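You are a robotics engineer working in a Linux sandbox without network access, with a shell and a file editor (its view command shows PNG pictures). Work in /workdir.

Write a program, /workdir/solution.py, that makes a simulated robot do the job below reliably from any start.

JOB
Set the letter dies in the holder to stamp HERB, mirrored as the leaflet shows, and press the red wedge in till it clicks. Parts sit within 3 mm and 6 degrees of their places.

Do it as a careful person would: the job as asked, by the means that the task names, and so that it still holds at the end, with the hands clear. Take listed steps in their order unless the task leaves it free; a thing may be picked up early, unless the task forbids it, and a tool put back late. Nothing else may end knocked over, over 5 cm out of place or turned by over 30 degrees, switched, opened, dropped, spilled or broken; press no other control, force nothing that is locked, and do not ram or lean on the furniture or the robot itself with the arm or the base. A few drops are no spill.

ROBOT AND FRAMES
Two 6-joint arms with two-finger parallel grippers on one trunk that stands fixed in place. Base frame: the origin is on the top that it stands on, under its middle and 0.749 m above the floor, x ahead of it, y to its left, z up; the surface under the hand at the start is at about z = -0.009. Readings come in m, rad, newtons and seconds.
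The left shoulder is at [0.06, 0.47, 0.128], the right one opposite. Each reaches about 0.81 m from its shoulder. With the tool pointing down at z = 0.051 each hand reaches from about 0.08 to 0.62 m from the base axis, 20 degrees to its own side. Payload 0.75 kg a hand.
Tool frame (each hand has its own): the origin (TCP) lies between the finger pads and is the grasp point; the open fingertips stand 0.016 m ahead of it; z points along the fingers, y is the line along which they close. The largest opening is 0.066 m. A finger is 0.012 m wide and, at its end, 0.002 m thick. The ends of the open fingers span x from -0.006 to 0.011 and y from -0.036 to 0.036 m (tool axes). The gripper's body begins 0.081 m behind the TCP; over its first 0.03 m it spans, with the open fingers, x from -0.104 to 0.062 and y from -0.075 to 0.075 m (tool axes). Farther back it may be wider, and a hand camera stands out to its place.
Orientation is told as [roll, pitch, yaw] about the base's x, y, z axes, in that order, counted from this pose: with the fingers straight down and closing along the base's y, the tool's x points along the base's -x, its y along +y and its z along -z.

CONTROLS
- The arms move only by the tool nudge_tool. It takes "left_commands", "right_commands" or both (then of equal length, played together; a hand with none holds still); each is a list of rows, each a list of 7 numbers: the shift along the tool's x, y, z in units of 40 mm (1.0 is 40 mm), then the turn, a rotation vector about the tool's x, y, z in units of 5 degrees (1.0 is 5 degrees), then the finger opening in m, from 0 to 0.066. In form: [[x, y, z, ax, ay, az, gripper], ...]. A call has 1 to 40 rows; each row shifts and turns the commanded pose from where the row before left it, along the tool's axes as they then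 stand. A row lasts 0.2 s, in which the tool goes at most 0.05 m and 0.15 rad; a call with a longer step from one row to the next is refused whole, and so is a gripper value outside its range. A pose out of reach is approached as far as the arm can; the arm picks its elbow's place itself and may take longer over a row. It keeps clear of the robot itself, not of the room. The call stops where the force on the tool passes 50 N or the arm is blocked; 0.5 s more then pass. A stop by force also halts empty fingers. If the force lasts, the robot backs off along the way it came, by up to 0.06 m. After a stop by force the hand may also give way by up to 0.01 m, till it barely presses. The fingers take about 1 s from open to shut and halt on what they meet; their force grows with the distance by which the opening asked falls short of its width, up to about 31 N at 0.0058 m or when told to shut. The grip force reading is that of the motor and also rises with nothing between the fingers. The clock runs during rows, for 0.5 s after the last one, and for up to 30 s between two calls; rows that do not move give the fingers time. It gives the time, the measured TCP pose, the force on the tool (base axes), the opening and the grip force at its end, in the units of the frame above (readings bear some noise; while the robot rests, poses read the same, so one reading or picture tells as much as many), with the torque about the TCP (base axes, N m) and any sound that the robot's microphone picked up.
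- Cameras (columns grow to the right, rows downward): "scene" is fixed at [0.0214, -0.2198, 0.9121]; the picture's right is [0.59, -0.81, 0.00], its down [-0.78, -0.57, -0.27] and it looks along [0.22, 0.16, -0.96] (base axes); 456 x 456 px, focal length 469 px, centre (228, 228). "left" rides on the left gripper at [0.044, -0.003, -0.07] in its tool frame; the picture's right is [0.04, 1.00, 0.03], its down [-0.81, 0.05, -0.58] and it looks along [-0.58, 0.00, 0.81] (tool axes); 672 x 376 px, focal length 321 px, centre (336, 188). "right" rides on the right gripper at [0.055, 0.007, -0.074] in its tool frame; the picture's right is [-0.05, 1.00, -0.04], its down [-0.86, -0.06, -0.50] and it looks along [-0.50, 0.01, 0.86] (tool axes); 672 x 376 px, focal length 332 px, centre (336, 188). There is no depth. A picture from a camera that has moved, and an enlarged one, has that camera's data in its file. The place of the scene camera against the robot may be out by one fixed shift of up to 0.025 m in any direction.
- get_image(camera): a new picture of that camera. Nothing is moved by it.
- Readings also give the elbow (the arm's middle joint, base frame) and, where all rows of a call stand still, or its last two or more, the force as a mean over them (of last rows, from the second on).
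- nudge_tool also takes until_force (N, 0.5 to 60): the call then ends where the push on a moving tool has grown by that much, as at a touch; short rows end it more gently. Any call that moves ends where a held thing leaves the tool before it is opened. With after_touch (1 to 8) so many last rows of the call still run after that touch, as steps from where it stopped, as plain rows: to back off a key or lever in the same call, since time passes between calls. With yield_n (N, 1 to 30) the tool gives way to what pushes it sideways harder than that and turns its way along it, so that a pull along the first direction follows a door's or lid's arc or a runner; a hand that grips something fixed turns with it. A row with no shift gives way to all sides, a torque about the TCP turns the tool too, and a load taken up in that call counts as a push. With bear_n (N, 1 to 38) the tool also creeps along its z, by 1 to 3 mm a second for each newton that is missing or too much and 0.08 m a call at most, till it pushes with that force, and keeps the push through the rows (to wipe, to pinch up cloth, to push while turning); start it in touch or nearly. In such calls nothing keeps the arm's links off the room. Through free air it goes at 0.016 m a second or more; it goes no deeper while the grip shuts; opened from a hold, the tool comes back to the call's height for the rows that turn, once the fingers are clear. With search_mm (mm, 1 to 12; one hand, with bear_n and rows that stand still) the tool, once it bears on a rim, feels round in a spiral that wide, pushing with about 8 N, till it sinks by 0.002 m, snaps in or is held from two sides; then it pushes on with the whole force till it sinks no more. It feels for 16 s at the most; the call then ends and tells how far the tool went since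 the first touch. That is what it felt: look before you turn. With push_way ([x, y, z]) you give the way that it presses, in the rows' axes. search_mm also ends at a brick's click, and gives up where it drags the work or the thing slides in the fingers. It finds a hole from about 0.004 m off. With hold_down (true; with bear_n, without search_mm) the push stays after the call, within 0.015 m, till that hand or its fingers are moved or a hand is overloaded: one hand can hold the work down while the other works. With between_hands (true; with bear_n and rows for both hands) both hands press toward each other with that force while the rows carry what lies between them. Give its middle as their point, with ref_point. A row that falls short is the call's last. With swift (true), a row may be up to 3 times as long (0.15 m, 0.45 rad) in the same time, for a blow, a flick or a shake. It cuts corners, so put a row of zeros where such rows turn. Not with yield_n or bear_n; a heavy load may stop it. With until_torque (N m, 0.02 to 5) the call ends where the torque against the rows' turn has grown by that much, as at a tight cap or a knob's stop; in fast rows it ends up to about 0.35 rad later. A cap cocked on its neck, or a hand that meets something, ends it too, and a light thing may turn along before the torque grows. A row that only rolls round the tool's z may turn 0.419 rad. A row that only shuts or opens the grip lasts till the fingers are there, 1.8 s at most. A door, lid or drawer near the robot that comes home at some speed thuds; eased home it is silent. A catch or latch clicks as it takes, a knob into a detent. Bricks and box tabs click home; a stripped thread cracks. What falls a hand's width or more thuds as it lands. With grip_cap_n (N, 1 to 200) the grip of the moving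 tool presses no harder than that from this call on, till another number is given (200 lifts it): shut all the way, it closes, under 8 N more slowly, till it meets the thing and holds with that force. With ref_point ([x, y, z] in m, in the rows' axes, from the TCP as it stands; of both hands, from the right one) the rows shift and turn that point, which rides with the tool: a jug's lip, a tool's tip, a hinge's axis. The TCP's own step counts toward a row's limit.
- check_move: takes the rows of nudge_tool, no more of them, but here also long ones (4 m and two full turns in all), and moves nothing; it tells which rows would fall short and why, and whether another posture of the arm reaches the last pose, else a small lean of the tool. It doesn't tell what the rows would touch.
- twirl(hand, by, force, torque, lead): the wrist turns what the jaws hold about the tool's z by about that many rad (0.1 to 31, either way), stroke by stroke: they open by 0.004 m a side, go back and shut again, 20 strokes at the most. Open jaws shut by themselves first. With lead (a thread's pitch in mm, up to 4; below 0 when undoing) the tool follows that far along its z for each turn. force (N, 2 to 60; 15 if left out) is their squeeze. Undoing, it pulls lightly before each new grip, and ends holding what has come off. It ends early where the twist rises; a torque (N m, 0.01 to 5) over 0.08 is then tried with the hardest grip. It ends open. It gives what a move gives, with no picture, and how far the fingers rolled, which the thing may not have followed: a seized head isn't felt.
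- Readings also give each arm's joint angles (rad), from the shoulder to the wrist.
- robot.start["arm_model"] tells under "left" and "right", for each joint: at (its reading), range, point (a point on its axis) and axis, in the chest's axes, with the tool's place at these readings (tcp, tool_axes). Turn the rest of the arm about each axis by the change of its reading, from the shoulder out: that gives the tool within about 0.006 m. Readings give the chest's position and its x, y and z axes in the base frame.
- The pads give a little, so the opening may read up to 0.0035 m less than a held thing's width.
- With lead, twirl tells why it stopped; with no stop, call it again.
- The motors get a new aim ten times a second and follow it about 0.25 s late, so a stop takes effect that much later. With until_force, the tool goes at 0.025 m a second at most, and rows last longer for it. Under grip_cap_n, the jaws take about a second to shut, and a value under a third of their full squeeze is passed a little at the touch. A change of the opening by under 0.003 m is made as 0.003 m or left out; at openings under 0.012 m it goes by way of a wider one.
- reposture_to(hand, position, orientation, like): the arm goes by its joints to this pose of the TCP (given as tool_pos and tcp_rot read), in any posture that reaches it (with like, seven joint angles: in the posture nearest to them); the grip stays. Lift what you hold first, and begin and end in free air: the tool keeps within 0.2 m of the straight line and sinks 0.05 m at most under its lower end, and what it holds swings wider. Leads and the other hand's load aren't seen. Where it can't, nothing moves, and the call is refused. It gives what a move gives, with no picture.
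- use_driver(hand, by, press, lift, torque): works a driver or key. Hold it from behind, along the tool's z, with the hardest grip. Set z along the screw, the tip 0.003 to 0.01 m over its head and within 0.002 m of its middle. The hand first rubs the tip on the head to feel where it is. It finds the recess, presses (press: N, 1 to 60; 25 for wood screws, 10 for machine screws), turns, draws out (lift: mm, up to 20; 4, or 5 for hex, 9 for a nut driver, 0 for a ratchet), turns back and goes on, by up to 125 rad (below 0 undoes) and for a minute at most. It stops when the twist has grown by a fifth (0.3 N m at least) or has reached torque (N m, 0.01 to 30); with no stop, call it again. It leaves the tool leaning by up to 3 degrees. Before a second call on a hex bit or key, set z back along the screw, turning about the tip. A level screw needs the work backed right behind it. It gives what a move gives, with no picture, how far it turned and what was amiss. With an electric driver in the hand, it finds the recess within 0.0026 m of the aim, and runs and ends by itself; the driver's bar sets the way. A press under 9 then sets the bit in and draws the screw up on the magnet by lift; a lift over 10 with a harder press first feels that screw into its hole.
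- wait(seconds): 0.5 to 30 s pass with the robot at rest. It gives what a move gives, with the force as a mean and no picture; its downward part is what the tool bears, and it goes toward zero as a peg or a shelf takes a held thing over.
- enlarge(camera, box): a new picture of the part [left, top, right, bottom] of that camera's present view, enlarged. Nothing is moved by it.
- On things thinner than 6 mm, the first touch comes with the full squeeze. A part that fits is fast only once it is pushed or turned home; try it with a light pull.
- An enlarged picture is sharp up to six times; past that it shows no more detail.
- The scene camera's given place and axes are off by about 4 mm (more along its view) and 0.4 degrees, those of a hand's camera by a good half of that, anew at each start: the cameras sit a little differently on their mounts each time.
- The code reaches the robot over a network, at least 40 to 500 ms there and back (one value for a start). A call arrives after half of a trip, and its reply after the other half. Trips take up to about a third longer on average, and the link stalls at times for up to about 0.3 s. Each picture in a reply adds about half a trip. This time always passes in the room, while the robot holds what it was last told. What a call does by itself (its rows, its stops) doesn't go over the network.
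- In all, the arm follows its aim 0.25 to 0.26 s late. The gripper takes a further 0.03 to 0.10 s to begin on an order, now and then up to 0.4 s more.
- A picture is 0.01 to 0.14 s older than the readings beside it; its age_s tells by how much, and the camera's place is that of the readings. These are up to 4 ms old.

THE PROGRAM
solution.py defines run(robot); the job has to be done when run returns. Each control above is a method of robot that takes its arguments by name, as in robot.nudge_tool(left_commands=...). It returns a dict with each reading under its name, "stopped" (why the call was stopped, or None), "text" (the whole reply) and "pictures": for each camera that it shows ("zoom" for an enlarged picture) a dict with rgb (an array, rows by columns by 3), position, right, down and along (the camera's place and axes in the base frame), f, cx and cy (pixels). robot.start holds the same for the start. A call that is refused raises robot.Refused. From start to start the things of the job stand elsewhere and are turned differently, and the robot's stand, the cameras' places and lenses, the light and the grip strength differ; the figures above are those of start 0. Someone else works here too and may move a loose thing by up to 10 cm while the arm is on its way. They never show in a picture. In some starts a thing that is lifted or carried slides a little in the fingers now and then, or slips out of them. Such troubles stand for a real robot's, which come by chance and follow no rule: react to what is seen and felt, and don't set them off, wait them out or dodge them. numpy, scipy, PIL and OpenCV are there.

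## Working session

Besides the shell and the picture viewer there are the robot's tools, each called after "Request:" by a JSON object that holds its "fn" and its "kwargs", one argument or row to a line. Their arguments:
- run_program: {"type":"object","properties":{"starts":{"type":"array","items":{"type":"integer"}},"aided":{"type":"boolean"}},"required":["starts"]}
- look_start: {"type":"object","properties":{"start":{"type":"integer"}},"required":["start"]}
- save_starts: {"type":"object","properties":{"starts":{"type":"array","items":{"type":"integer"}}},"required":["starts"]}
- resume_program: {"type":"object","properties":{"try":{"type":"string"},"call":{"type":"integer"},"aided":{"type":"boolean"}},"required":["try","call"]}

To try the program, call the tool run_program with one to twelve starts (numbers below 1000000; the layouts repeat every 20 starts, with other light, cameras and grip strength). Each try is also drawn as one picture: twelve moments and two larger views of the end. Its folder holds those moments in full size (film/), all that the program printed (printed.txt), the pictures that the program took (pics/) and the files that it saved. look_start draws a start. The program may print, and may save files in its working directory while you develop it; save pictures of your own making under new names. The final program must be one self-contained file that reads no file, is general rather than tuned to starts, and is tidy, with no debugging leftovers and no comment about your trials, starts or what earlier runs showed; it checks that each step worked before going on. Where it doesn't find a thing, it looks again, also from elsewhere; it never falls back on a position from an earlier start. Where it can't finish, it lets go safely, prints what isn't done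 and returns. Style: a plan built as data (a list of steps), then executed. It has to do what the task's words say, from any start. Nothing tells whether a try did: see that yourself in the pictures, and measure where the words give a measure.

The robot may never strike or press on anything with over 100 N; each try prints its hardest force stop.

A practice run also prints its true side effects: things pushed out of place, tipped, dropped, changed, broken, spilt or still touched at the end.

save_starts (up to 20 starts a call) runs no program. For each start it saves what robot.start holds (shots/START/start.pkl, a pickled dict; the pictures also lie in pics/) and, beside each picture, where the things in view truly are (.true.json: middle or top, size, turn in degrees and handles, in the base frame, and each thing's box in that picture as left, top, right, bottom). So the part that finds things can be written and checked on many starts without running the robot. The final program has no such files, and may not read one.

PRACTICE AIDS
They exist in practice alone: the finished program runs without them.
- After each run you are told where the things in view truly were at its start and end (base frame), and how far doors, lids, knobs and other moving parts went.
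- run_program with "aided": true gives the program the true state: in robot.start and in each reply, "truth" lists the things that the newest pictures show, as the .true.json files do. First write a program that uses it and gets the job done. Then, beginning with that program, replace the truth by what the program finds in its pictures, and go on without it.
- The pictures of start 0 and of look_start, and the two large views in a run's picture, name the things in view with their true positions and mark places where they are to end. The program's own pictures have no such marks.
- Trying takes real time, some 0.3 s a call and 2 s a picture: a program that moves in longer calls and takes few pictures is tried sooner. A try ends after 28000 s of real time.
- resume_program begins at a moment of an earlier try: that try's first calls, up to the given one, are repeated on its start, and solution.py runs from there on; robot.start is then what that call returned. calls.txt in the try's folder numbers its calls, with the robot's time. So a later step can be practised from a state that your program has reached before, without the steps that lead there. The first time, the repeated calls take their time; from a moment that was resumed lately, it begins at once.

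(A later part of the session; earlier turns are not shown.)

```bash
cd /workdir && cat src/4_world.py
```

```text
# ---------------------------------------------------------------- what is known

Thing = namedtuple("Thing", "name parent base rest")
PARTS = [name for step, name in PLAN if step == "insert"]


def spread(xy, z, tilt, yaw):
    return np.array([xy, xy, z, tilt * DEG, tilt * DEG, yaw * DEG])


GOOD, SURE = 0.55, 0.72  # the least quality of a fit to follow a thing, and to tell what it is


class World:
    """A Kalman filter over the table's height, the things and the robot's own errors."""

    PLAY = np.array([0.08, 0.08, 0.08, 0.3, 0.25, 0.3]) * DEG

    def __init__(self, arms):
        self.arms, self.things, self.index = arms, {}, {}
        self.x, self.P = np.zeros(0), np.zeros((0, 0))
        self.postures = {side: arm.joints for side, arm in arms.items()}
        self.reset("table", [8])
        self.reset("scale", [0.045])
        self.reset("scene", spread(12, 14, 0.5, 0.5))
        for side in arms:
            self.reset((side, "joints"), np.array([1.2, 0.5, 0.5, 3, 3, 3.5]) * DEG)
            self.reset((side, "play"), self.PLAY)
            self.reset((side, "mount"), spread(1.8, 3.3, 0.28, 0.28))

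    def reset(self, key, sigmas):
        if key not in self.index:
            self.index[key] = len(self.x) + np.arange(len(sigmas))
            self.x, self.P = (np.pad(a, (0, len(sigmas))) for a in (self.x, self.P))
        self.fade(key, 0, sigmas)

    def fade(self, key, kept, sigmas):
        """Keep a share of what is known about a key, and add fresh uncertainty."""
        i = self.index[key]
        self.x[i] *= kept
        self.P[i] *= kept
        self.P[:, i] *= kept
        self.P[i, i] += np.square(sigmas)

    def __getitem__(self, key):
        return self.x[self.index[key]]

    def table(self):
        return self["table"][0] - 6

    def scale(self, key=None):
        return 1 + self["scale"][0] + (self[key][6] if key else 0)

    def offsets(self, side):
        return self[side, "joints"] + self[side, "play"]

    def joints_for(self, arm, T):
        return arm.ik(T) - self.offsets(arm.side)

    def pose(self, key):
        """The true pose of the table, a hand or a thing."""
        if key == "table":
            return frame(self.table() * Z)
        if key in self.arms:
            return self.arms[key].fk(self.arms[key].joints + self.offsets(key))
        _, parent, base, rest = self.things[key]
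        return self.pose(parent) @ base @ twist(self[key][:6]) @ scaled(rest, self.scale(key))

    def middle(self, key):
        return apply(self.pose(key), SHAPES[self.things[key].name].middle * self.scale(key))

    def camera(self, view):
        if view.camera == "scene":
            return view.read @ twist(self["scene"])
        arm = self.arms[view.camera]
        mount = inv(arm.fk(arm.joints)) @ view.read @ twist(self[arm.side, "mount"])
        return self.pose(arm.side) @ mount

    def put(self, key, thing, sigmas):
        self.things[key] = thing
        self.reset(key, [*sigmas, 0.002 if thing.name in PARTS + ["holder"] else 0.05])

    def attach(self, name, parent, sigmas, pose=None):
        """From now on the thing, at this pose or where it is, moves with the parent."""
        pose = self.pose(name) if pose is None else pose
        local, middle = inv(self.pose(parent)) @ pose, SHAPES[name].middle
        rest = scaled(local, 0) @ frame(-middle)
        self.put(name, Thing(name, parent, frame(apply(local, middle * self.scale())), rest), sigmas)

    def loosen(self, key, sigmas):
        self.fade(key, 1, [*sigmas, 0])

    def forget(self, key):
        for gone in self.children(key) + [key]:
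            del self.things[gone]

    def lying(self, name):
        """A thing on the table as it is now believed to lie."""
        thing = self.things[name]
        return thing._replace(base=thing.base @ twist(self[name][:6] * (1, 1, 0, 0, 0, 1)))

    def children(self, parent):
        return [key for key, thing in self.things.items() if thing.parent == parent]

    def view(self, camera, picture):
        """A view of the present moment, with the fingers blanked out."""
        view = View(camera, picture)
        if camera in self.arms:
            arm = self.arms[camera]
            kept = math.exp(-norm(arm.joints - self.postures[camera]) / 1.5 - 0.01)
            self.fade((camera, "play"), kept, self.PLAY * math.sqrt(1 - kept ** 2))
            self.postures[camera] = arm.joints
            for side in (1, -1):
                corners = [finger_corners(arm.width, side, back) for back in (0, 60)]
                view.cover(inv(self.camera(view)) @ self.pose(camera), np.vstack(corners))
        return view

    def predict(self, function, doubt=0.003):
        """A pose that depends on the state, its Jacobian and its covariance."""
        state, T = self.x, function()

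        def change(step):
            self.x = state + step
            return untwist(inv(T) @ function())

        H = slope(change, len(state))[1]
        self.x = state
        S = H @ self.P @ H.T
        return T, H, S + np.diag(doubt * np.diag(S) + spread(0.1, 0.2, 0.15, 0.1) ** 2)

    def correct(self, H, prior, fit):
        gain, information = self.P @ H.T, 0.1 * fit.information
        self.x = self.x + gain @ np.linalg.solve(prior, fit.change)
        P = self.P - gain @ np.linalg.solve(np.eye(6) + information @ prior, information) @ gain.T
        self.P = (P + P.T) / 2

    def calibrate_mount(self, side, picture):
        """Find a hand camera's place from the outlines of its open fingers."""
        view, samples = View(side, picture), fingers_shape(self.arms[side].width).samples
        T, H, prior = self.predict(lambda: inv(self.camera(view)) @ self.pose(side))
        fit = view.fit(T, lambda T: samples[view.shows(view.project(T, samples[:, :3]))], prior)
        if fit.quality > 0.4:
            self.correct(H, prior, fit)

    def in_camera(self, view, key):
        return scaled(inv(self.camera(view)) @ self.pose(key), 1 / self.scale(key))

    def visible(self, view, key, T):
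        """The thing's samples that the picture shows if it is at T."""
        eye, pose = inv(T)[:3, 3], self.pose(key)
        samples = SHAPES[self.things[key].name].seen_from(eye)
        held = self.things[key].parent == view.camera
        samples = samples[view.shows(view.project(T, samples[:, :3]), held)]
        for other, thing in self.things.items():
            if other != key and len(samples):
                M = scaled(inv(self.pose(other)) @ pose, 1 / self.scale())
                margin = 1.5 if thing.parent in self.arms else -0.4
                hidden = SHAPES[thing.name].hides(apply(M, eye), apply(M, samples[:, :3]), margin)
                samples = samples[~hidden]
        return samples

    def observe(self, view, key, least=GOOD):
        """Fit a thing to a view, and take the result in if it is good enough."""
        if len(self.visible(view, key, self.in_camera(view, key))) < 20:
            return NO_FIT
        T, H, prior = self.predict(lambda: self.in_camera(view, key))
        fit = view.fit(T, lambda T: self.visible(view, key, T), prior)
        if fit.quality > least:
            self.correct(H, prior, fit)
        return fit

    def discover(self, view, thing):
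        """Take up a thing that lies on the table, on the ray along which the view shows it."""
        key = thing.name
        self.put(key, thing, spread(100, 0.1, 0.2, 5))
        T, H, prior = self.predict(lambda: self.in_camera(view, key), 0)
        ray = T[:3, 3] @ T[:3, :3] / norm(T[:3, 3])
        self.correct(H, prior, NO_FIT._replace(information=np.pad(np.eye(3) - np.outer(ray, ray),
                                                                  (0, 3))))
        return self.observe(view, key)

    def probe(self, view, thing):
        """How well a supposed thing fits a view; what is known stays as it is."""
        return copy.deepcopy(self, {id(self.arms): self.arms}).discover(view, thing)

    def ground(self, view, pixel, height):
        """Where a pixel's ray comes down to a height above the table."""
        camera = self.camera(view)
        ray = camera[:3, :3] @ view.ray(pixel)
        return camera[:3, 3] + ray * (self.table() + height - camera[2, 3]) / min(ray[2], -0.01)

    def identify(self, view, spot, options):
        """The likeliest of the options (name, axis that is up) for a patch, and its quality."""
        eye, scale = inv(self.camera(view)), self.scale()
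        density = view.f / apply(eye, spot)[2]
        guesses = []
        for name, up in options:
            rest = frame(-41 * X) if name == "holder" else resting(name, up)
            found = []
            for yaw in np.arange(0, 360, 3 if name == "holder" else 10) * DEG:
                base = frame(spot * (1, 1, 0), rot(yaw * Z))
                T = scaled(eye @ self.pose("table") @ base, 1 / scale) @ rest
                samples = SHAPES[name].seen_from(inv(T)[:3, 3])
                score, shift = view.score(T, samples[::len(samples) // 120 + 1], 12 * density,
                                          max(1, round(density)))
                place = self.ground(view, view.project(eye, spot) + shift, spot[2] - self.table())
                base[:2, 3] = place[:2]
                found.append((score, Thing(name, "table", base, rest)))
            guesses += [b for a, b, c in zip(found[-1:] + found, found, found[1:] + found)
                        if b[0] >= max(a[0], c[0])]
        guesses.sort(key=lambda guess: -guess[0])
        return max(((self.probe(view, thing).quality, thing) for _, thing in guesses[:5]),
                   key=lambda result: result[0])
```

```bash
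cd /workdir && cat src/5_space.py src/6_planner.py
```

```text
# ---------------------------------------------------------------- free space

def lattice(*axes):
    return np.array(list(itertools.product(*axes)), float)


def gripper_points(opening):
    return np.vstack([
        *[finger_corners(opening, side, back) for side in (1, -1) for back in (0, 9, 20, 35, 55)],
        lattice((-28, 5, 38), np.linspace(-75, 75, 7), (-80,)),
        lattice((-28, 38), (-75, 75), (-100,)),
        lattice((-105, -80, -55), (-25, 0, 25), (-95,)),
        lattice((-105,), (-25, 0, 25), (-118, -140)),
        lattice((48, 72), (-20, 0, 20), (-73, -97)),
        lattice((-35, 35), (-35, 35), (-170, -230))])


def box_distance(points, low, high):
    beyond = np.maximum(low - points, points - high)
    return norm(np.maximum(beyond, 0), axis=-1) + np.minimum(beyond.max(-1), 0)


class Space:
    """What the hands have to stay clear of."""

    POSTS = [((0, 0), 55, 110), ((-20, 0), 45, 900), ((60, 470), 115, 20), ((60, -470), 115, 20),
             ((60, 470), 80, 200), ((60, -470), 80, 200)]  # the robot's stand: axis, radius, top

    def __init__(self, world):
        self.world = world
        self.leaflet = (X, 420.0)  # the way across its front edge, and that edge's distance
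        self.clutter = np.zeros((0, 3))

    def chart(self, view):
        """Find the leaflet's front edge, and the places where the table isn't bare."""
        grid = lattice(range(0, 760, 4), range(-500, 500, 4), [self.world.table()])
        pixels = view.project(inv(self.world.camera(view)), grid).reshape(190, 250, 2)
        redness, bright, edges = (cv2.remap(a, np.float32(pixels), None, cv2.INTER_LINEAR) for a in
                                  (view.redness, view.rgb[..., 0], abs(view.maps[0][PLAIN])))
        table = np.s_[30:90, 60:190]
        paper = (redness > np.median(redness[table]) / 2) & (redness < 0.15)
        paper &= bright > np.median(bright[table])
        paper[:80] = False
        paper = cv2.morphologyEx(np.uint8(paper), cv2.MORPH_CLOSE, np.ones((3, 3)))
        paper = cv2.morphologyEx(paper, cv2.MORPH_OPEN, np.ones((5, 5)))
        count, labels, stats, _ = cv2.connectedComponentsWithStats(paper)
        if count > 1 and stats[1:, 4].max() > 1000:
            sheet = grid[labels.ravel() == 1 + stats[1:, 4].argmax()]
            ways = np.array([rot(angle * DEG * Z) @ X for angle in range(-30, 31)])
            depths = sheet @ ways.T
            fronts = np.percentile(depths, 1, axis=0)
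            best = (depths < fronts + 10).sum(0).argmax()
            self.leaflet = (ways[best], fronts[best] - 4)
        self.clutter = grid[edges.ravel() > 0.72]

    def before_leaflet(self, points):
        way, front = self.leaflet
        return front - points @ way + 0.25 * (points[..., 2] - self.world.table())

    def distance(self, points, ignore=()):
        """How far points are from the leaflet, the robot's stand and the things."""
        world, least = self.world, self.before_leaflet(points) - 6
        for axis, radius, top in self.POSTS:
            aside = norm(points[..., :2] - axis, axis=-1) - radius
            least = np.minimum(least, np.maximum(aside, points[..., 2] - top))
        low = points[..., 2] < world.table() + 70
        for key in set(world.things) - set(ignore):
            scale = world.scale(key)
            local = apply(inv(world.pose(key)), points[low])
            gaps = [box_distance(local, *box * scale) for box in SHAPES[key].boxes]
            least[low] = np.min([least[low], *gaps], axis=0)
        return least

    def clearance(self, poses, opening, ignore=()):
        """For tool poses, the hand's least gap to anything, less a margin that grows upward."""
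        local = gripper_points(opening)
        points = local @ poses[:, :3, :3].transpose(0, 2, 1) + poses[:, None, :3, 3]
        gaps = np.minimum(self.distance(points, ignore), points[..., 2] - self.world.table())
        return (gaps - 0.05 * norm(local - TIP, axis=1)).min(1)

    def explain_clutter(self, view):
        """Drop the clutter that is only a known thing, as this view saw it."""
        eye, world = self.world.camera(view)[:3, 3], self.world
        for key in world.things:
            M = scaled(inv(world.pose(key)), 1 / world.scale())
            points = apply(M, self.clutter / world.scale())
            self.clutter = self.clutter[~SHAPES[key].hides(apply(M, eye / world.scale()), points, 22)]

    def crowding(self, points, radius):
        tree = KDTree(self.clutter[:, :2])
        return tree.query_ball_point(points[..., :2], radius, return_length=True)

    def over_clutter(self, poses):
        """Whether the hand's body comes down near something unknown."""
        local = gripper_points(0)
        points = local[local[:, 2] < -60] @ poses[:, :3, :3].transpose(0, 2, 1) + poses[:, None, :3, 3]
        low = points[..., 2] < self.world.table() + 55
        low[low] = self.crowding(points[low], 25) > 20
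        return low.any(1)

    def bare_spots(self, name):
        """A few roomy places on the table, spread out between the arms."""
        spots = lattice(range(120, 420, 15), range(-300, 301, 15), [self.world.table() + 12])
        room = self.distance(spots, [name])
        worth = np.minimum(room, 55) - 0.3 * self.crowding(spots, 45) - 0.02 * abs(spots[:, 1])
        worth[room < 35] -= 100
        chosen = []
        for spot in spots[np.argsort(-worth)] * (1, 1, 0):
            if all(norm(spot - other) > 60 for other in chosen):
                chosen.append(spot)
        return chosen[:10]


# ---------------------------------------------------------------- choosing grasps

Grasp = namedtuple("Grasp", "arm pose span")  # the tool's pose in the part's frame
JAW_ROOM = 13.0


class Planner:
    """Finds the cheapest chain of grasps and set-downs that brings a part to its seat."""

    REGRASP = 1.5

    def __init__(self, world, space):
        self.world, self.space = world, space

    def grasps(self, name):
        scale, found = self.world.scale(), []
        for across, pitch in itertools.product((Y, -Y, X, -X), np.arange(-180, 180, 15) * DEG):
            ahead = rot(pitch * across) @ -Z
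            R = np.c_[np.cross(across, ahead), across, ahead]
            high = np.clip(1.5 * math.cos(pitch), -1, 1)
            tip = (12.3 + 4.3 * high) * Z + 1.5 * abs(across[1]) * (math.cos(pitch) > 0.9) * X
            found += [Grasp(arm, frame(tip * scale - R @ TIP, R),
                            abs(SHAPES[name].size @ across) * scale)
                      for arm in self.world.arms.values()]
        return found

    def strain(self, arm, poses):
        """How awkward tool poses are for an arm; infinite where it can't take them."""
        joints = self.world.joints_for(arm, poses)
        room = arm.room(joints)
        cost = (4 * np.maximum(1.05 - joints[:, 2], 0) ** 2 + 4 * np.maximum(0.2 - room, 0)
                + np.arccos(-poses[:, 2, 2].clip(-1, 1)) ** 2 + 0.03 * abs(joints[:, 5]))
        return np.where(room > 0.03, cost, math.inf)

    def costs(self, name, poses, grasps):
        """The cost of each grasp (columns) on the part at each of the poses (rows)."""
        table = np.full((len(poses), len(grasps)), math.inf)
        for column, (arm, grip, span) in enumerate(grasps):
            tools = np.array(poses) @ grip
            rows = np.flatnonzero(tools[:, 2, 2] < -0.55)
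            if len(rows):
                tools = tools[rows]
                strain = np.mean([self.strain(arm, T) for T in
                                  (tools, raised(tools, 25), tools @ frame(-40 * Z))], axis=0)
                gap = self.space.clearance(tools, span + JAW_ROOM, [name])
                table[rows, column] = np.where(gap > -0.5, strain + 1 / (gap + 0.6), math.inf)
                table[rows, column] += 3 * self.space.over_clutter(tools)
        return table

    def seat(self, name):
        return self.world.pose("holder") @ scaled(frame((SEATS[name], 0, FLOOR)), self.world.scale())

    def seat_costs(self, name, grasps):
        """Fingers that close along the row of dies can't set a part into it."""
        seats = [raised(self.seat(name), 1) @ turn for turn in symmetries(name)]
        along = np.array([abs(grasp.pose[1, 1]) < 0.7 for grasp in grasps])
        return np.where(along, math.inf, self.costs(name, seats, grasps))

    def stations(self, name):
        """Ways for the part to lie on bare spots of the table, and the cost onward from each."""
        up = nearest_axis(self.world.pose(name)[2, :3])
        faces = {tuple(up), tuple(Z)} | ({tuple(X)} if up[2] < 0 else set())
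        things = [Thing(name, "table", frame(spot, rot(yaw * DEG * Z)), resting(name, np.array(up)))
                  for spot in self.space.bare_spots(name) for yaw in range(0, 360, 30)
                  for up in faces]
        poses = [self.world.pose("table") @ thing.base @ scaled(thing.rest, self.world.scale())
                 for thing in things]
        grasps = self.grasps(name)
        table, onward = self.costs(name, poses, grasps), self.seat_costs(name, grasps).min(0)
        for _ in range(3):
            lying = (table + onward).min(1) + self.REGRASP
            onward = np.minimum(onward, (table + lying[:, None]).min(0))
        return things, poses, lying, onward

    def choose_grasp(self, name):
        grasps = self.grasps(name)
        here = self.costs(name, [self.world.pose(name)], grasps)[0]
        total = here + self.seat_costs(name, grasps).min(0)
        if total.min() >= here.min() + self.REGRASP:
            total = here + self.stations(name)[3]
        if total.min() == math.inf:
            raise Trouble(f"there is no way to take hold of {name}")
        return grasps[total.argmin()]

    def choose_target(self, name, grasp):
        """Where the held part goes next: its pose there, and how it lies unless that is its seat."""
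        direct = self.seat_costs(name, [grasp])[:, 0]
        if direct.min() > self.REGRASP:
            things, poses, lying, _ = self.stations(name)
            total = self.costs(name, poses, [grasp])[:, 0] + np.minimum(lying, 1000)
            if total.min() < direct.min():
                return poses[total.argmin()], things[total.argmin()]
            if direct.min() == math.inf:
                raise Trouble(f"there is no place to set {name} down")
        return self.seat(name) @ symmetries(name)[direct.argmin()], None
```

```bash
cd /workdir && cat src/7_job.py dev/wrap.py
```

```text
# ---------------------------------------------------------------- moving and looking

class Body:
    """Moves the hands by their true poses, and keeps the world up to date by looking."""

    def __init__(self, robot):
        self.robot = robot
        self.arms = {side: Arm(robot, side) for side in ("right", "left")}
        self.world = World(self.arms)
        self.space = Space(self.world)
        self.planner = Planner(self.world, self.space)
        self.parked = set()

    def route(self, arm, goal, height, bend):
        """Joint angles along a level way from over the hand to over the goal."""
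        def at(tip, R):
            lean = np.cross(Z, arm.shoulder - tip)
            for angle in np.arange(0, 40, 2) * DEG:
                T = frame(tip, rot(angle * lean / norm(lean)) @ R) @ frame(-TIP)
                if arm.ik(T)[2] > arm.LOWEST[2]:
                    break
            return arm.ik(T)

        ends = (self.world.pose(arm.side), goal)
        a, b = (np.maximum(apply(T, TIP), (-1e3, -1e3, height)) for T in ends)
        first, last = at(a, ends[0][:3, :3]), at(b, ends[1][:3, :3])
        first[5] = np.unwrap([arm.joints[5], first[5]])[1]
        aside = bend * ((240, -120 * arm.sign, 0) - (a + b) * (0.5, 0.5, 0))
        path = []
        for t in np.linspace(0, 1, int(max(norm(b - a) / 28, abs(last - first).max() / 0.2)) + 3):
            between = first + t * (last - first)
            tip = a + t * (b - a) + math.sin(math.pi * t) * aside
            path.append([*at(tip, arm.fk(between)[:3, :3])[:5], between[5]])

    def travel(self, arm, goal):
        """Go up, across and down to a pose in free air."""
        if self.world.joints_for(arm, goal)[2] < arm.LOWEST[2] - 0.1:
            raise Trouble(f"the {arm.side} arm doesn't reach")
        routes = []
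        for height, bend in itertools.product((85, 150), (0, 0.5, 1)):
            path = self.route(arm, goal, self.world.table() + height, bend)
            gaps = self.space.clearance(np.array([arm.fk(q) for q in path]), arm.opening,
                                        self.world.children(arm.side))
            routes.append((gaps.min(), path - self.world.offsets(arm.side)))
            if gaps.min() > min(20, gaps[0] - 2, gaps[-1] - 2):
                break
        self.parked.discard(arm)
        path = max(routes, key=lambda route: route[0])[1]
        arm.glide([arm.joints, *path, self.world.joints_for(arm, goal)])

    def go(self, arm, goal):
        """Travel, with the other arm out of the way."""
        self.park(*(other for other in self.arms.values() if other is not arm))
        self.travel(arm, goal)

    def park(self, *arms):
        for arm in arms:
            if arm not in self.parked:
                self.travel(arm, frame((280, -470 * arm.sign, 220), DOWN))
                self.parked.add(arm)

    def move(self, arm, goal, point=TIP, leeway=(0.004, 0.002, 0.008), free=True):
        """A short and slow move that is most exact at a point of the tool. Gives its miss."""
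        arm.creep(arm.spare(self.world.joints_for(arm, goal), point, leeway), free)
        return apply(self.world.pose(arm.side), point) - apply(goal, point)

    def settle(self, arm, goal, tolerance, point=TIP):
        """Move until the point is within the tolerance sideways, and near its height."""
        miss = self.move(arm, goal, point)
        for _ in range(8):
            if norm(miss[:2]) < tolerance and abs(miss[2]) < 1 + tolerance:
                break
            miss = self.move(arm, goal, point, (0.007, 0.0025, 0.014))
        if norm(miss) > 3 + tolerance:
            raise Trouble(f"the {arm.side} hand is held up")

    def picture(self, camera):
        return self.world.view(camera, self.robot.get_image(camera=camera)["pictures"][camera])

    def close_up(self, view, point, radius):
        """An enlarged picture of what a view shows around a point."""
        eye = inv(self.world.camera(view))
        share = np.clip(radius * view.f / apply(eye, point)[2] / view.size[1], 1 / 12, 0.5)
        middle = np.clip(view.project(eye, point), share * view.size, (1 - share) * view.size)
        box = np.rint([*(middle - share * view.size), *(middle + share * view.size)]).tolist()
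        reply = self.robot.enlarge(camera=view.camera, box=box)
        return self.world.view(view.camera, reply["pictures"]["zoom"])

    def vantages(self, arm, point, distance, headings, elevations):
        """Tool poses from which the hand's camera looks at a point, each with its cost."""
        tilt = math.acos(arm.mount[2, 2]) - 8 * DEG
        poses = np.array([frame(point, rot(heading * Z) @ rot((tilt + up) * Y - math.pi / 2 * Y) @ DOWN)
                          @ frame(-arm.mount[:3, 3] - distance * rot(-tilt * Y) @ Z)
                          for heading in headings for up in elevations])
        costs = self.planner.strain(arm, poses) + 3 * self.space.over_clutter(poses)
        costs[self.space.clearance(poses, 66) < 25] = math.inf
        return [(costs[i], arm, poses[i]) for i in np.argsort(costs) if costs[i] < math.inf]

    def view_from(self, arm, pose):
        arm.opening = 66
        self.go(arm, pose)
        return self.picture(arm.side)

    def scan(self, view, faces):
        """Identify the patches in a view that no known thing accounts for."""
        world, found = self.world, []
        centre = world.ground(view, view.centre, 0)
        for kind, pixel in view.blobs(view.f / norm(centre - world.camera(view)[:3, 3])):
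            spot = world.ground(view, pixel, 20 if kind == LETTER else 14)
            if 0 < spot[0] < 600 and abs(spot[1]) < 480 and self.space.distance(spot[None]) > 6:
                if kind == RED:
                    options = [("holder", Z)] + [("wedge", up) for up in (X, Y, Z)]
                else:
                    options = [(name, up) for name in LETTERS for up in faces
                               if up[2] > 0 or name in PARTS and name not in world.things]
                if any(name not in world.things for name, _ in options):
                    zoom = self.close_up(view, spot, 110 if kind == RED else 60)
                    found.append((*world.identify(zoom, spot, options), zoom))
        camera = world.camera(view)
        for quality, thing, zoom in sorted(found, key=lambda result: -result[0]):
            pixel = view.project(inv(camera), apply(thing.base, (world.table() + 14) * Z))
            spot = world.ground(view, pixel, 14)
            if quality > SURE and thing.name not in world.things and self.space.distance(spot[None]) > 0:
                world.discover(zoom, thing._replace(base=frame(spot * (1, 1, 0), thing.base[:3, :3])))

    def overviews(self):
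        """Views of the whole table: the scene camera's first, then the hands' from above."""
        self.park(*self.arms.values())
        yield self.picture("scene")
        for x, y in ((260, 150), (330, 20), (160, 40), (220, 300)):
            for arm in self.arms.values():
                poses = self.vantages(arm, (x, -y * arm.sign, self.world.table()), 340,
                                      np.arange(0, 360, 30) * DEG, np.array([60, 70, 80]) * DEG)
                if poses:
                    yield self.view_from(*poses[0][1:])

    def find(self, names):
        """Look for things, upright at first, until all are found."""
        for faces in ([Z], AXES):
            for view in self.overviews() if set(names) - set(self.world.things) else ():
                self.follow(view, self.world.children("table"))
                self.scan(view, faces)
                if set(names) <= set(self.world.things):
                    return
        if set(names) - set(self.world.things):
            raise Trouble("not found: " + ", ".join(n for n in names if n not in self.world.things))

    def follow(self, view, keys):
        for key in sorted(keys, key=lambda key: key != "holder"):
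            self.world.observe(view, key)

    def check(self, view, key, sigmas, least=GOOD):
        """Measure a thing afresh, and with more leeway if need be. Whether it is there."""
        for leeway in (1, 5):
            self.world.loosen(key, leeway * sigmas)
            if self.world.observe(view, key, least).quality > least:
                return True
        return False

    def require(self, view, key, least=GOOD):
        """Measure a thing on the table; forget it if it has gone."""
        if not self.check(view, key, spread(1, 0.2, 0.1, 1), least):
            self.world.forget(key)
            raise Trouble(f"{key} is not where it was seen")


# ---------------------------------------------------------------- the job

class Job(Body):
    """The steps of the plan."""

    ROLL = 10 * DEG

    def survey(self, _):
        world = self.world
        for side in self.arms:
            world.calibrate_mount(side, self.robot.start["pictures"][side])
        self.park(*self.arms.values())
        scene = self.picture("scene")
        self.space.chart(scene)
        self.find(["holder"] + PARTS)
        zoom = self.close_up(scene, world.middle("holder"), 130)
        for arm in self.arms.values():
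            for headings, distance in ((range(0, 180, 30), 240), (range(180, 360, 30), 190)):
                poses = self.vantages(arm, world.middle("holder"), distance,
                                      np.array(headings) * DEG, np.arange(40, 81, 10) * DEG)
                if poses:
                    self.follow(self.view_from(*poses[0][1:]), ["holder", *world.things])
        self.space.chart(scene)
        self.space.explain_clutter(scene)

    def insert(self, name):
        for _ in range(5):
            self.find(["holder", name])
            arm = self.pick(name)
            grip = inv(self.world.pose(name)) @ self.world.pose(arm.side)
            pose, lying = self.planner.choose_target(name, Grasp(arm, grip, arm.width))
            if lying is None:
                return self.set_in(arm, name, pose)
            self.set_down(arm, pose, lying)
        raise Trouble(f"{name} doesn't get to the holder")

    def orient_wedge(self):
        """Tell the lying wedge's tapered foot from its head, by looking at it from the sides."""
        world, margin = self.world, 0.0
        across = world.pose("wedge")[:3, 1]
        poses = [min((pose for arm in self.arms.values() for pose in self.vantages(
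            arm, world.middle("wedge"), 170, math.atan2(across[1], across[0])
            + np.array([turn - 15, turn, turn + 15]) * DEG, np.array([30, 40]) * DEG)),
            key=lambda pose: pose[0], default=None) for turn in (-20, 20, 160, 200)]
        for _, arm, pose in sorted(filter(None, poses), key=lambda pose: pose[0]):
            zoom = self.close_up(self.view_from(arm, pose), world.middle("wedge"), 26)
            self.require(zoom, "wedge", 0.3)
            seen = world.lying("wedge")
            flipped = seen._replace(rest=seen.rest @ frame(2 * SHAPES["wedge"].middle, DOWN))
            margin += world.probe(zoom, seen).quality - world.probe(zoom, flipped).quality
            if margin < 0:
                world.discover(zoom, flipped)
                margin = -margin
            if margin > 0.15:
                break
        self.oriented = world.things["wedge"]

    def pick(self, name):
        world = self.world
        if name == "wedge" and world.things[name] is not self.oriented:
            self.orient_wedge()
        arm, grip, span = self.planner.choose_grasp(name)
        arm.opening = span + JAW_ROOM
        self.go(arm, world.pose(name) @ grip @ frame(-45 * Z))
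        self.require(self.close_up(self.picture(arm.side), world.middle(name), 40), name, SURE)
        self.settle(arm, world.pose(name) @ grip @ frame(-18 * Z), 2)
        self.check(self.picture(arm.side), name, spread(0.5, 0.3, 0.1, 0.5))
        self.settle(arm, world.pose(name) @ grip, 0.7)
        arm.grip(span - 7)
        if abs(arm.width - span + 1.5) > 3:
            raise Trouble(f"the fingers missed {name}")
        world.attach(name, arm.side, spread(1, 1, 2, 2))
        self.move(arm, raised(world.pose(arm.side), 25))
        self.check_hold(self.picture(arm.side), name)
        return arm

    def check_hold(self, view, name):
        if not self.check(view, name, spread(0.6, 0.6, 1.5, 1)):
            raise Trouble(f"{name} is not in the fingers as it should be")

    def tool_for(self, arm, name, pose):
        """The tool's pose that puts the held part at a pose."""
        return pose @ inv(self.world.pose(name)) @ self.world.pose(arm.side)

    def let_go(self, arm):
        arm.follow([arm.joints + arm.lead(arm.joints)], 0.2)
        arm.grip(arm.width + JAW_ROOM)

    def set_down(self, arm, pose, lying):
        world, name = self.world, lying.name
        self.go(arm, self.tool_for(arm, name, raised(pose, 35)))
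        view = self.picture(arm.side)
        self.follow(view, world.children("table"))
        self.check_hold(view, name)
        self.settle(arm, self.tool_for(arm, name, raised(pose, 6)), 2)
        self.move(arm, self.tool_for(arm, name, raised(pose, -0.5)), free=False)
        self.let_go(arm)
        world.put(name, lying, spread(2, 0.1, 0.2, 3))
        self.oriented = lying
        self.move(arm, world.pose(arm.side) @ frame(-35 * Z))

    def look_at_holder(self, arm):
        view = self.picture(arm.side)
        self.require(view, "holder")
        for name in self.world.children("holder"):
            self.world.loosen(name, spread(0.3, 0.1, 0.3, 0.5))
            self.world.observe(view, name)
        for name in self.world.children(arm.side):
            self.check_hold(view, name)
        return view

    def set_in(self, arm, name, seat):
        """Dip one edge of the tilted part into the slot, lean it on the wall, right it there."""
        world, scale = self.world, self.world.scale()
        turn = inv(self.planner.seat(name)) @ seat
        half = SHAPES[name].size * scale / 2
        end, side = np.multiply((POCKET_END, POCKET_HALF) if name == "wedge"
                                else (SLOT_END, SLOT_HALF), scale)

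        def aim(x, off_wall, depth, roll):
            place = frame((x, wall * (side - off_wall), RIM * scale - depth), rot(-wall * roll * X))
            pose = world.pose("holder") @ place @ frame(-wall * half[1] * Y) @ turn
            return self.tool_for(arm, name, pose)

        def low_edge():
            return apply(inv(world.pose(arm.side)) @ world.pose(name) @ turn, wall * half[1] * Y)

        def feel(*stop):
            miss = self.move(arm, aim(*stop), low_edge(), (0.012, 0.003, 0.025), False)
            return miss @ world.pose("holder")[:3, :3]

        home, strains = SEATS[name] * scale, {}
        for wall in (1, -1):
            strains[wall] = self.planner.strain(arm, aim(home, 2, -26, self.ROLL)[None])[0]
        wall = min(strains, key=strains.get)
        self.go(arm, aim(home + 5, 2, -28, self.ROLL))
        self.look_at_holder(arm)
        home = self.row_end(name) + half[0]
        self.settle(arm, aim(home + 4, 2, -22, self.ROLL), 2)
        self.settle(arm, aim(home + 4, 2, -4, self.ROLL), 1)
        self.look_at_holder(arm)
        entry = min(home + 3, end - half[0] - 1.2)
        self.settle(arm, aim(entry, 2, -3, self.ROLL), 0.4, low_edge())
        for depth in (2.5, 3.5, 5):
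            if depth - feel(entry, 2, depth, self.ROLL)[2] > 1.3:
                break
        else:
            raise Trouble(f"{name} doesn't enter the holder")
        for depth, roll in ((2.5, 1), (3.5, 0.5), (3.5, 0.5), (4.5, 0), (4.5, 0)):
            feel(entry, -1, depth, roll * self.ROLL)
        feel(entry, 0.3, 11, 0)
        if name in PARTS[:3]:
            feel(home - 1, 0.4, 11, 0)
        self.look_at_holder(arm)
        self.let_go(arm)
        world.attach(name, "holder", spread(1, 1.5, 2, 2), self.planner.seat(name))
        self.move(arm, world.pose(arm.side) @ frame(-40 * Z))
        self.look_at_holder(arm)

    def in_holder(self, name):
        return inv(self.world.pose("holder")) @ self.world.pose(name)

    def row_end(self, name):
        """Where, along the holder, the parts before this one end."""
        scale, before = self.world.scale(), PARTS[:PARTS.index(name)]
        packed = (SLOT_START + sum(SHAPES[other].size[0] for other in before)) * scale
        if not before:
            return packed
        side = apply(self.in_holder(before[-1]), SHAPES[before[-1]].size * (0.5, 0, 0.7) * scale)
        return max(packed, side[0])

    def press(self, name):
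        world = self.world
        options = [(arm, frame(((SEATS[name] + 1.5) * world.scale(), 0, 0), rot(yaw * Z) @ DOWN))
                   for arm in self.arms.values() for yaw in (0, math.pi)]
        top = apply(self.in_holder(name), 2 * SHAPES[name].middle * world.scale())[2]

        def aim(option, height):
            return world.pose("holder") @ raised(option[1], top + height) @ frame(-TIP)

        option = min(options, key=lambda o: self.planner.strain(o[0], aim(o, 20)[None])[0])
        arm = option[0]
        self.go(arm, aim(option, 25))
        arm.grip(4)
        self.look_at_holder(arm)
        self.move(arm, aim(option, 3), 0.7)
        for force in (10, 20, 30, 38):
            arm.send([arm.command] * 10, bear_n=force)
            arm.command = arm.fk(arm.joints)
            self.picture(arm.side)
            if "click" in arm.reply["text"]:
                break
        self.move(arm, raised(world.pose(arm.side), 30))

    def inspect(self, _):
        self.park(*self.arms.values())


def run(robot):
    job = Job(robot)
    job.oriented = None
    for step, name in PLAN:
        getattr(job, step)(name)

# ---- dev wrapper
import pickle,traceback,time,inspect as _insp
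np.set_printoptions(precision=1,suppress=True,linewidth=200,floatmode='fixed')
_TN={n:f'letter {n.lower()} die' for n in 'BREHASL'};_TN.update(wedge='locking wedge',holder='die holder')
_LOG=open('log.txt','w');_print=print
def print(*a): _print(*a,file=_LOG,flush=True)
_L=dict(calls=[],moves=[],fits=[]);_S=dict(n=0,truth={},job=None)
class _Proxy:
    def __init__(s,r): s.r=r;s.start=r.start;s.Refused=r.Refused;_L['start']=r.start
    def __getattr__(s,k):
        def f(**kw):
            _S['n']+=1;o=getattr(s.r,k)(**kw);_L['calls'].append((k,kw,o))
            if k!='nudge_tool': _S['truth']={t['name']:t for t in o.get('truth') or []}
            else:
                extra=[l for l in o['text'].split('\n') if not l.startswith(('left','right','time_s','chest'))]
                if extra: print('   TEXT',_S['n'],extra)
            return o
        return f
def _who(): return [f.function for f in _insp.stack(0) if f.function not in('follow','move','go') and (f.function in vars(Job) or f.function in vars(Body) or f.function in('grip','feel'))][:2]
def _six(T): return untwist(T)/[1,1,1,DEG,DEG,DEG]
def _rel(w,n):
    T=inv(_S['job'].planner.seat(n))@w.pose(n)
    return min((_six(T@t) for t in symmetries(n)),key=lambda v:norm(v[3:]))
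_send=Arm.send
def send(s,poses,**k):
    q0=s.joints
    try: return _send(s,poses,**k)
    finally:
        w=_S['job'].world;held=w.children(s.side);who=_who()
        _L['moves'].append((_S['n'],s.side,who,q0,[s.ik(T) for T in poses],s.joints,s.reply[s.side+'_ft_force']))
        print(_S['n'],s.side[0],'<'.join(who),len(poses),'F',np.array(s.reply[s.side+'_ft_force']),'w%.1f'%s.width,k or '',(held[0],) if held else '',_rel(w,held[0]) if held and 'holder' in w.things else apply(w.pose(s.side),TIP))
Arm.send=send
_obs=World.observe
def observe(w,view,key,*a,**k):
    if w is not _S['job'].world: return _obs(w,view,key,*a,**k)
    T0=w.in_camera(view,key);f=_obs(w,view,key,*a,**k)
    if f is not NO_FIT:
        T=w.in_camera(view,key);_L['fits'].append((_S['n'],key,f.quality,T0@twist(f.change),w.visible(view,key,T0@twist(f.change))))
        t=_S['truth'].get(_TN[key]);h=_S['truth'].get('die holder');ex=''
        if key in PARTS and w.things[key].parent!='table' and 'holder' in w.things:
            ex=f'rel{_rel(w,key)}'
            if t and h: ex+=f" TRUE mid{rot(-h['yaw']*DEG*Z)@(np.array(t['centre'])-h['centre'])*1000-np.array([SEATS[key],0,FLOOR-13.5+SHAPES[key].size[2]/2])*w.scale()} {(t['yaw']-h['yaw']+180)%360-180} {t['tilt']}"
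        print('  ',_S['n'],'fit',view.camera[0],key,'%.2f'%f.quality,_six(twist(f.change)),ex)
    return f
World.observe=observe
def _trace(cls,name,show=lambda r:''):
    o=getattr(cls,name)
    def f(s,*a,**k):
        if cls is not World and cls is not Planner: print('>>',name,[x for x in a if isinstance(x,(str,list)) and name!='scan'])
        try: r=o(s,*a,**k)
        except Trouble as e: print('!! TROUBLE in',name,e);raise
        if show(r): print('  =',name,show(r))
        return r
    setattr(cls,name,f)
for _n in('survey','insert','pick','set_down','set_in','press','inspect','orient_wedge'): _trace(Job,_n)
_trace(Body,'scan')
_trace(World,'identify',lambda r:f'{r[1].name} {r[0]:.2f} {r[1].base[:2,3]} up{r[1].rest[2,:3]}')
_trace(Planner,'choose_grasp',lambda g:f'{g.arm.side} y{g.pose[:3,1]} z{g.pose[:3,2]}')
_trace(Planner,'choose_target',lambda r:f'{"seat" if r[1] is None else "table"} {r[0][:3,3]} up{r[0][2,:3]}')
_init=Job.__init__
def init(s,r): _S['job']=s;_init(s,r)
Job.__init__=init
_run=run
def run(robot):
    t=time.process_time()
    try: _run(_Proxy(robot))
    except Exception: print(traceback.format_exc())
    w=_S['job'].world
    print('cpu',round(time.process_time()-t),'scale %.3f'%w.scale(),[w[h,'joints']/DEG for h in w.arms])
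    pickle.dump(_L,open('data.pkl','wb'))
```

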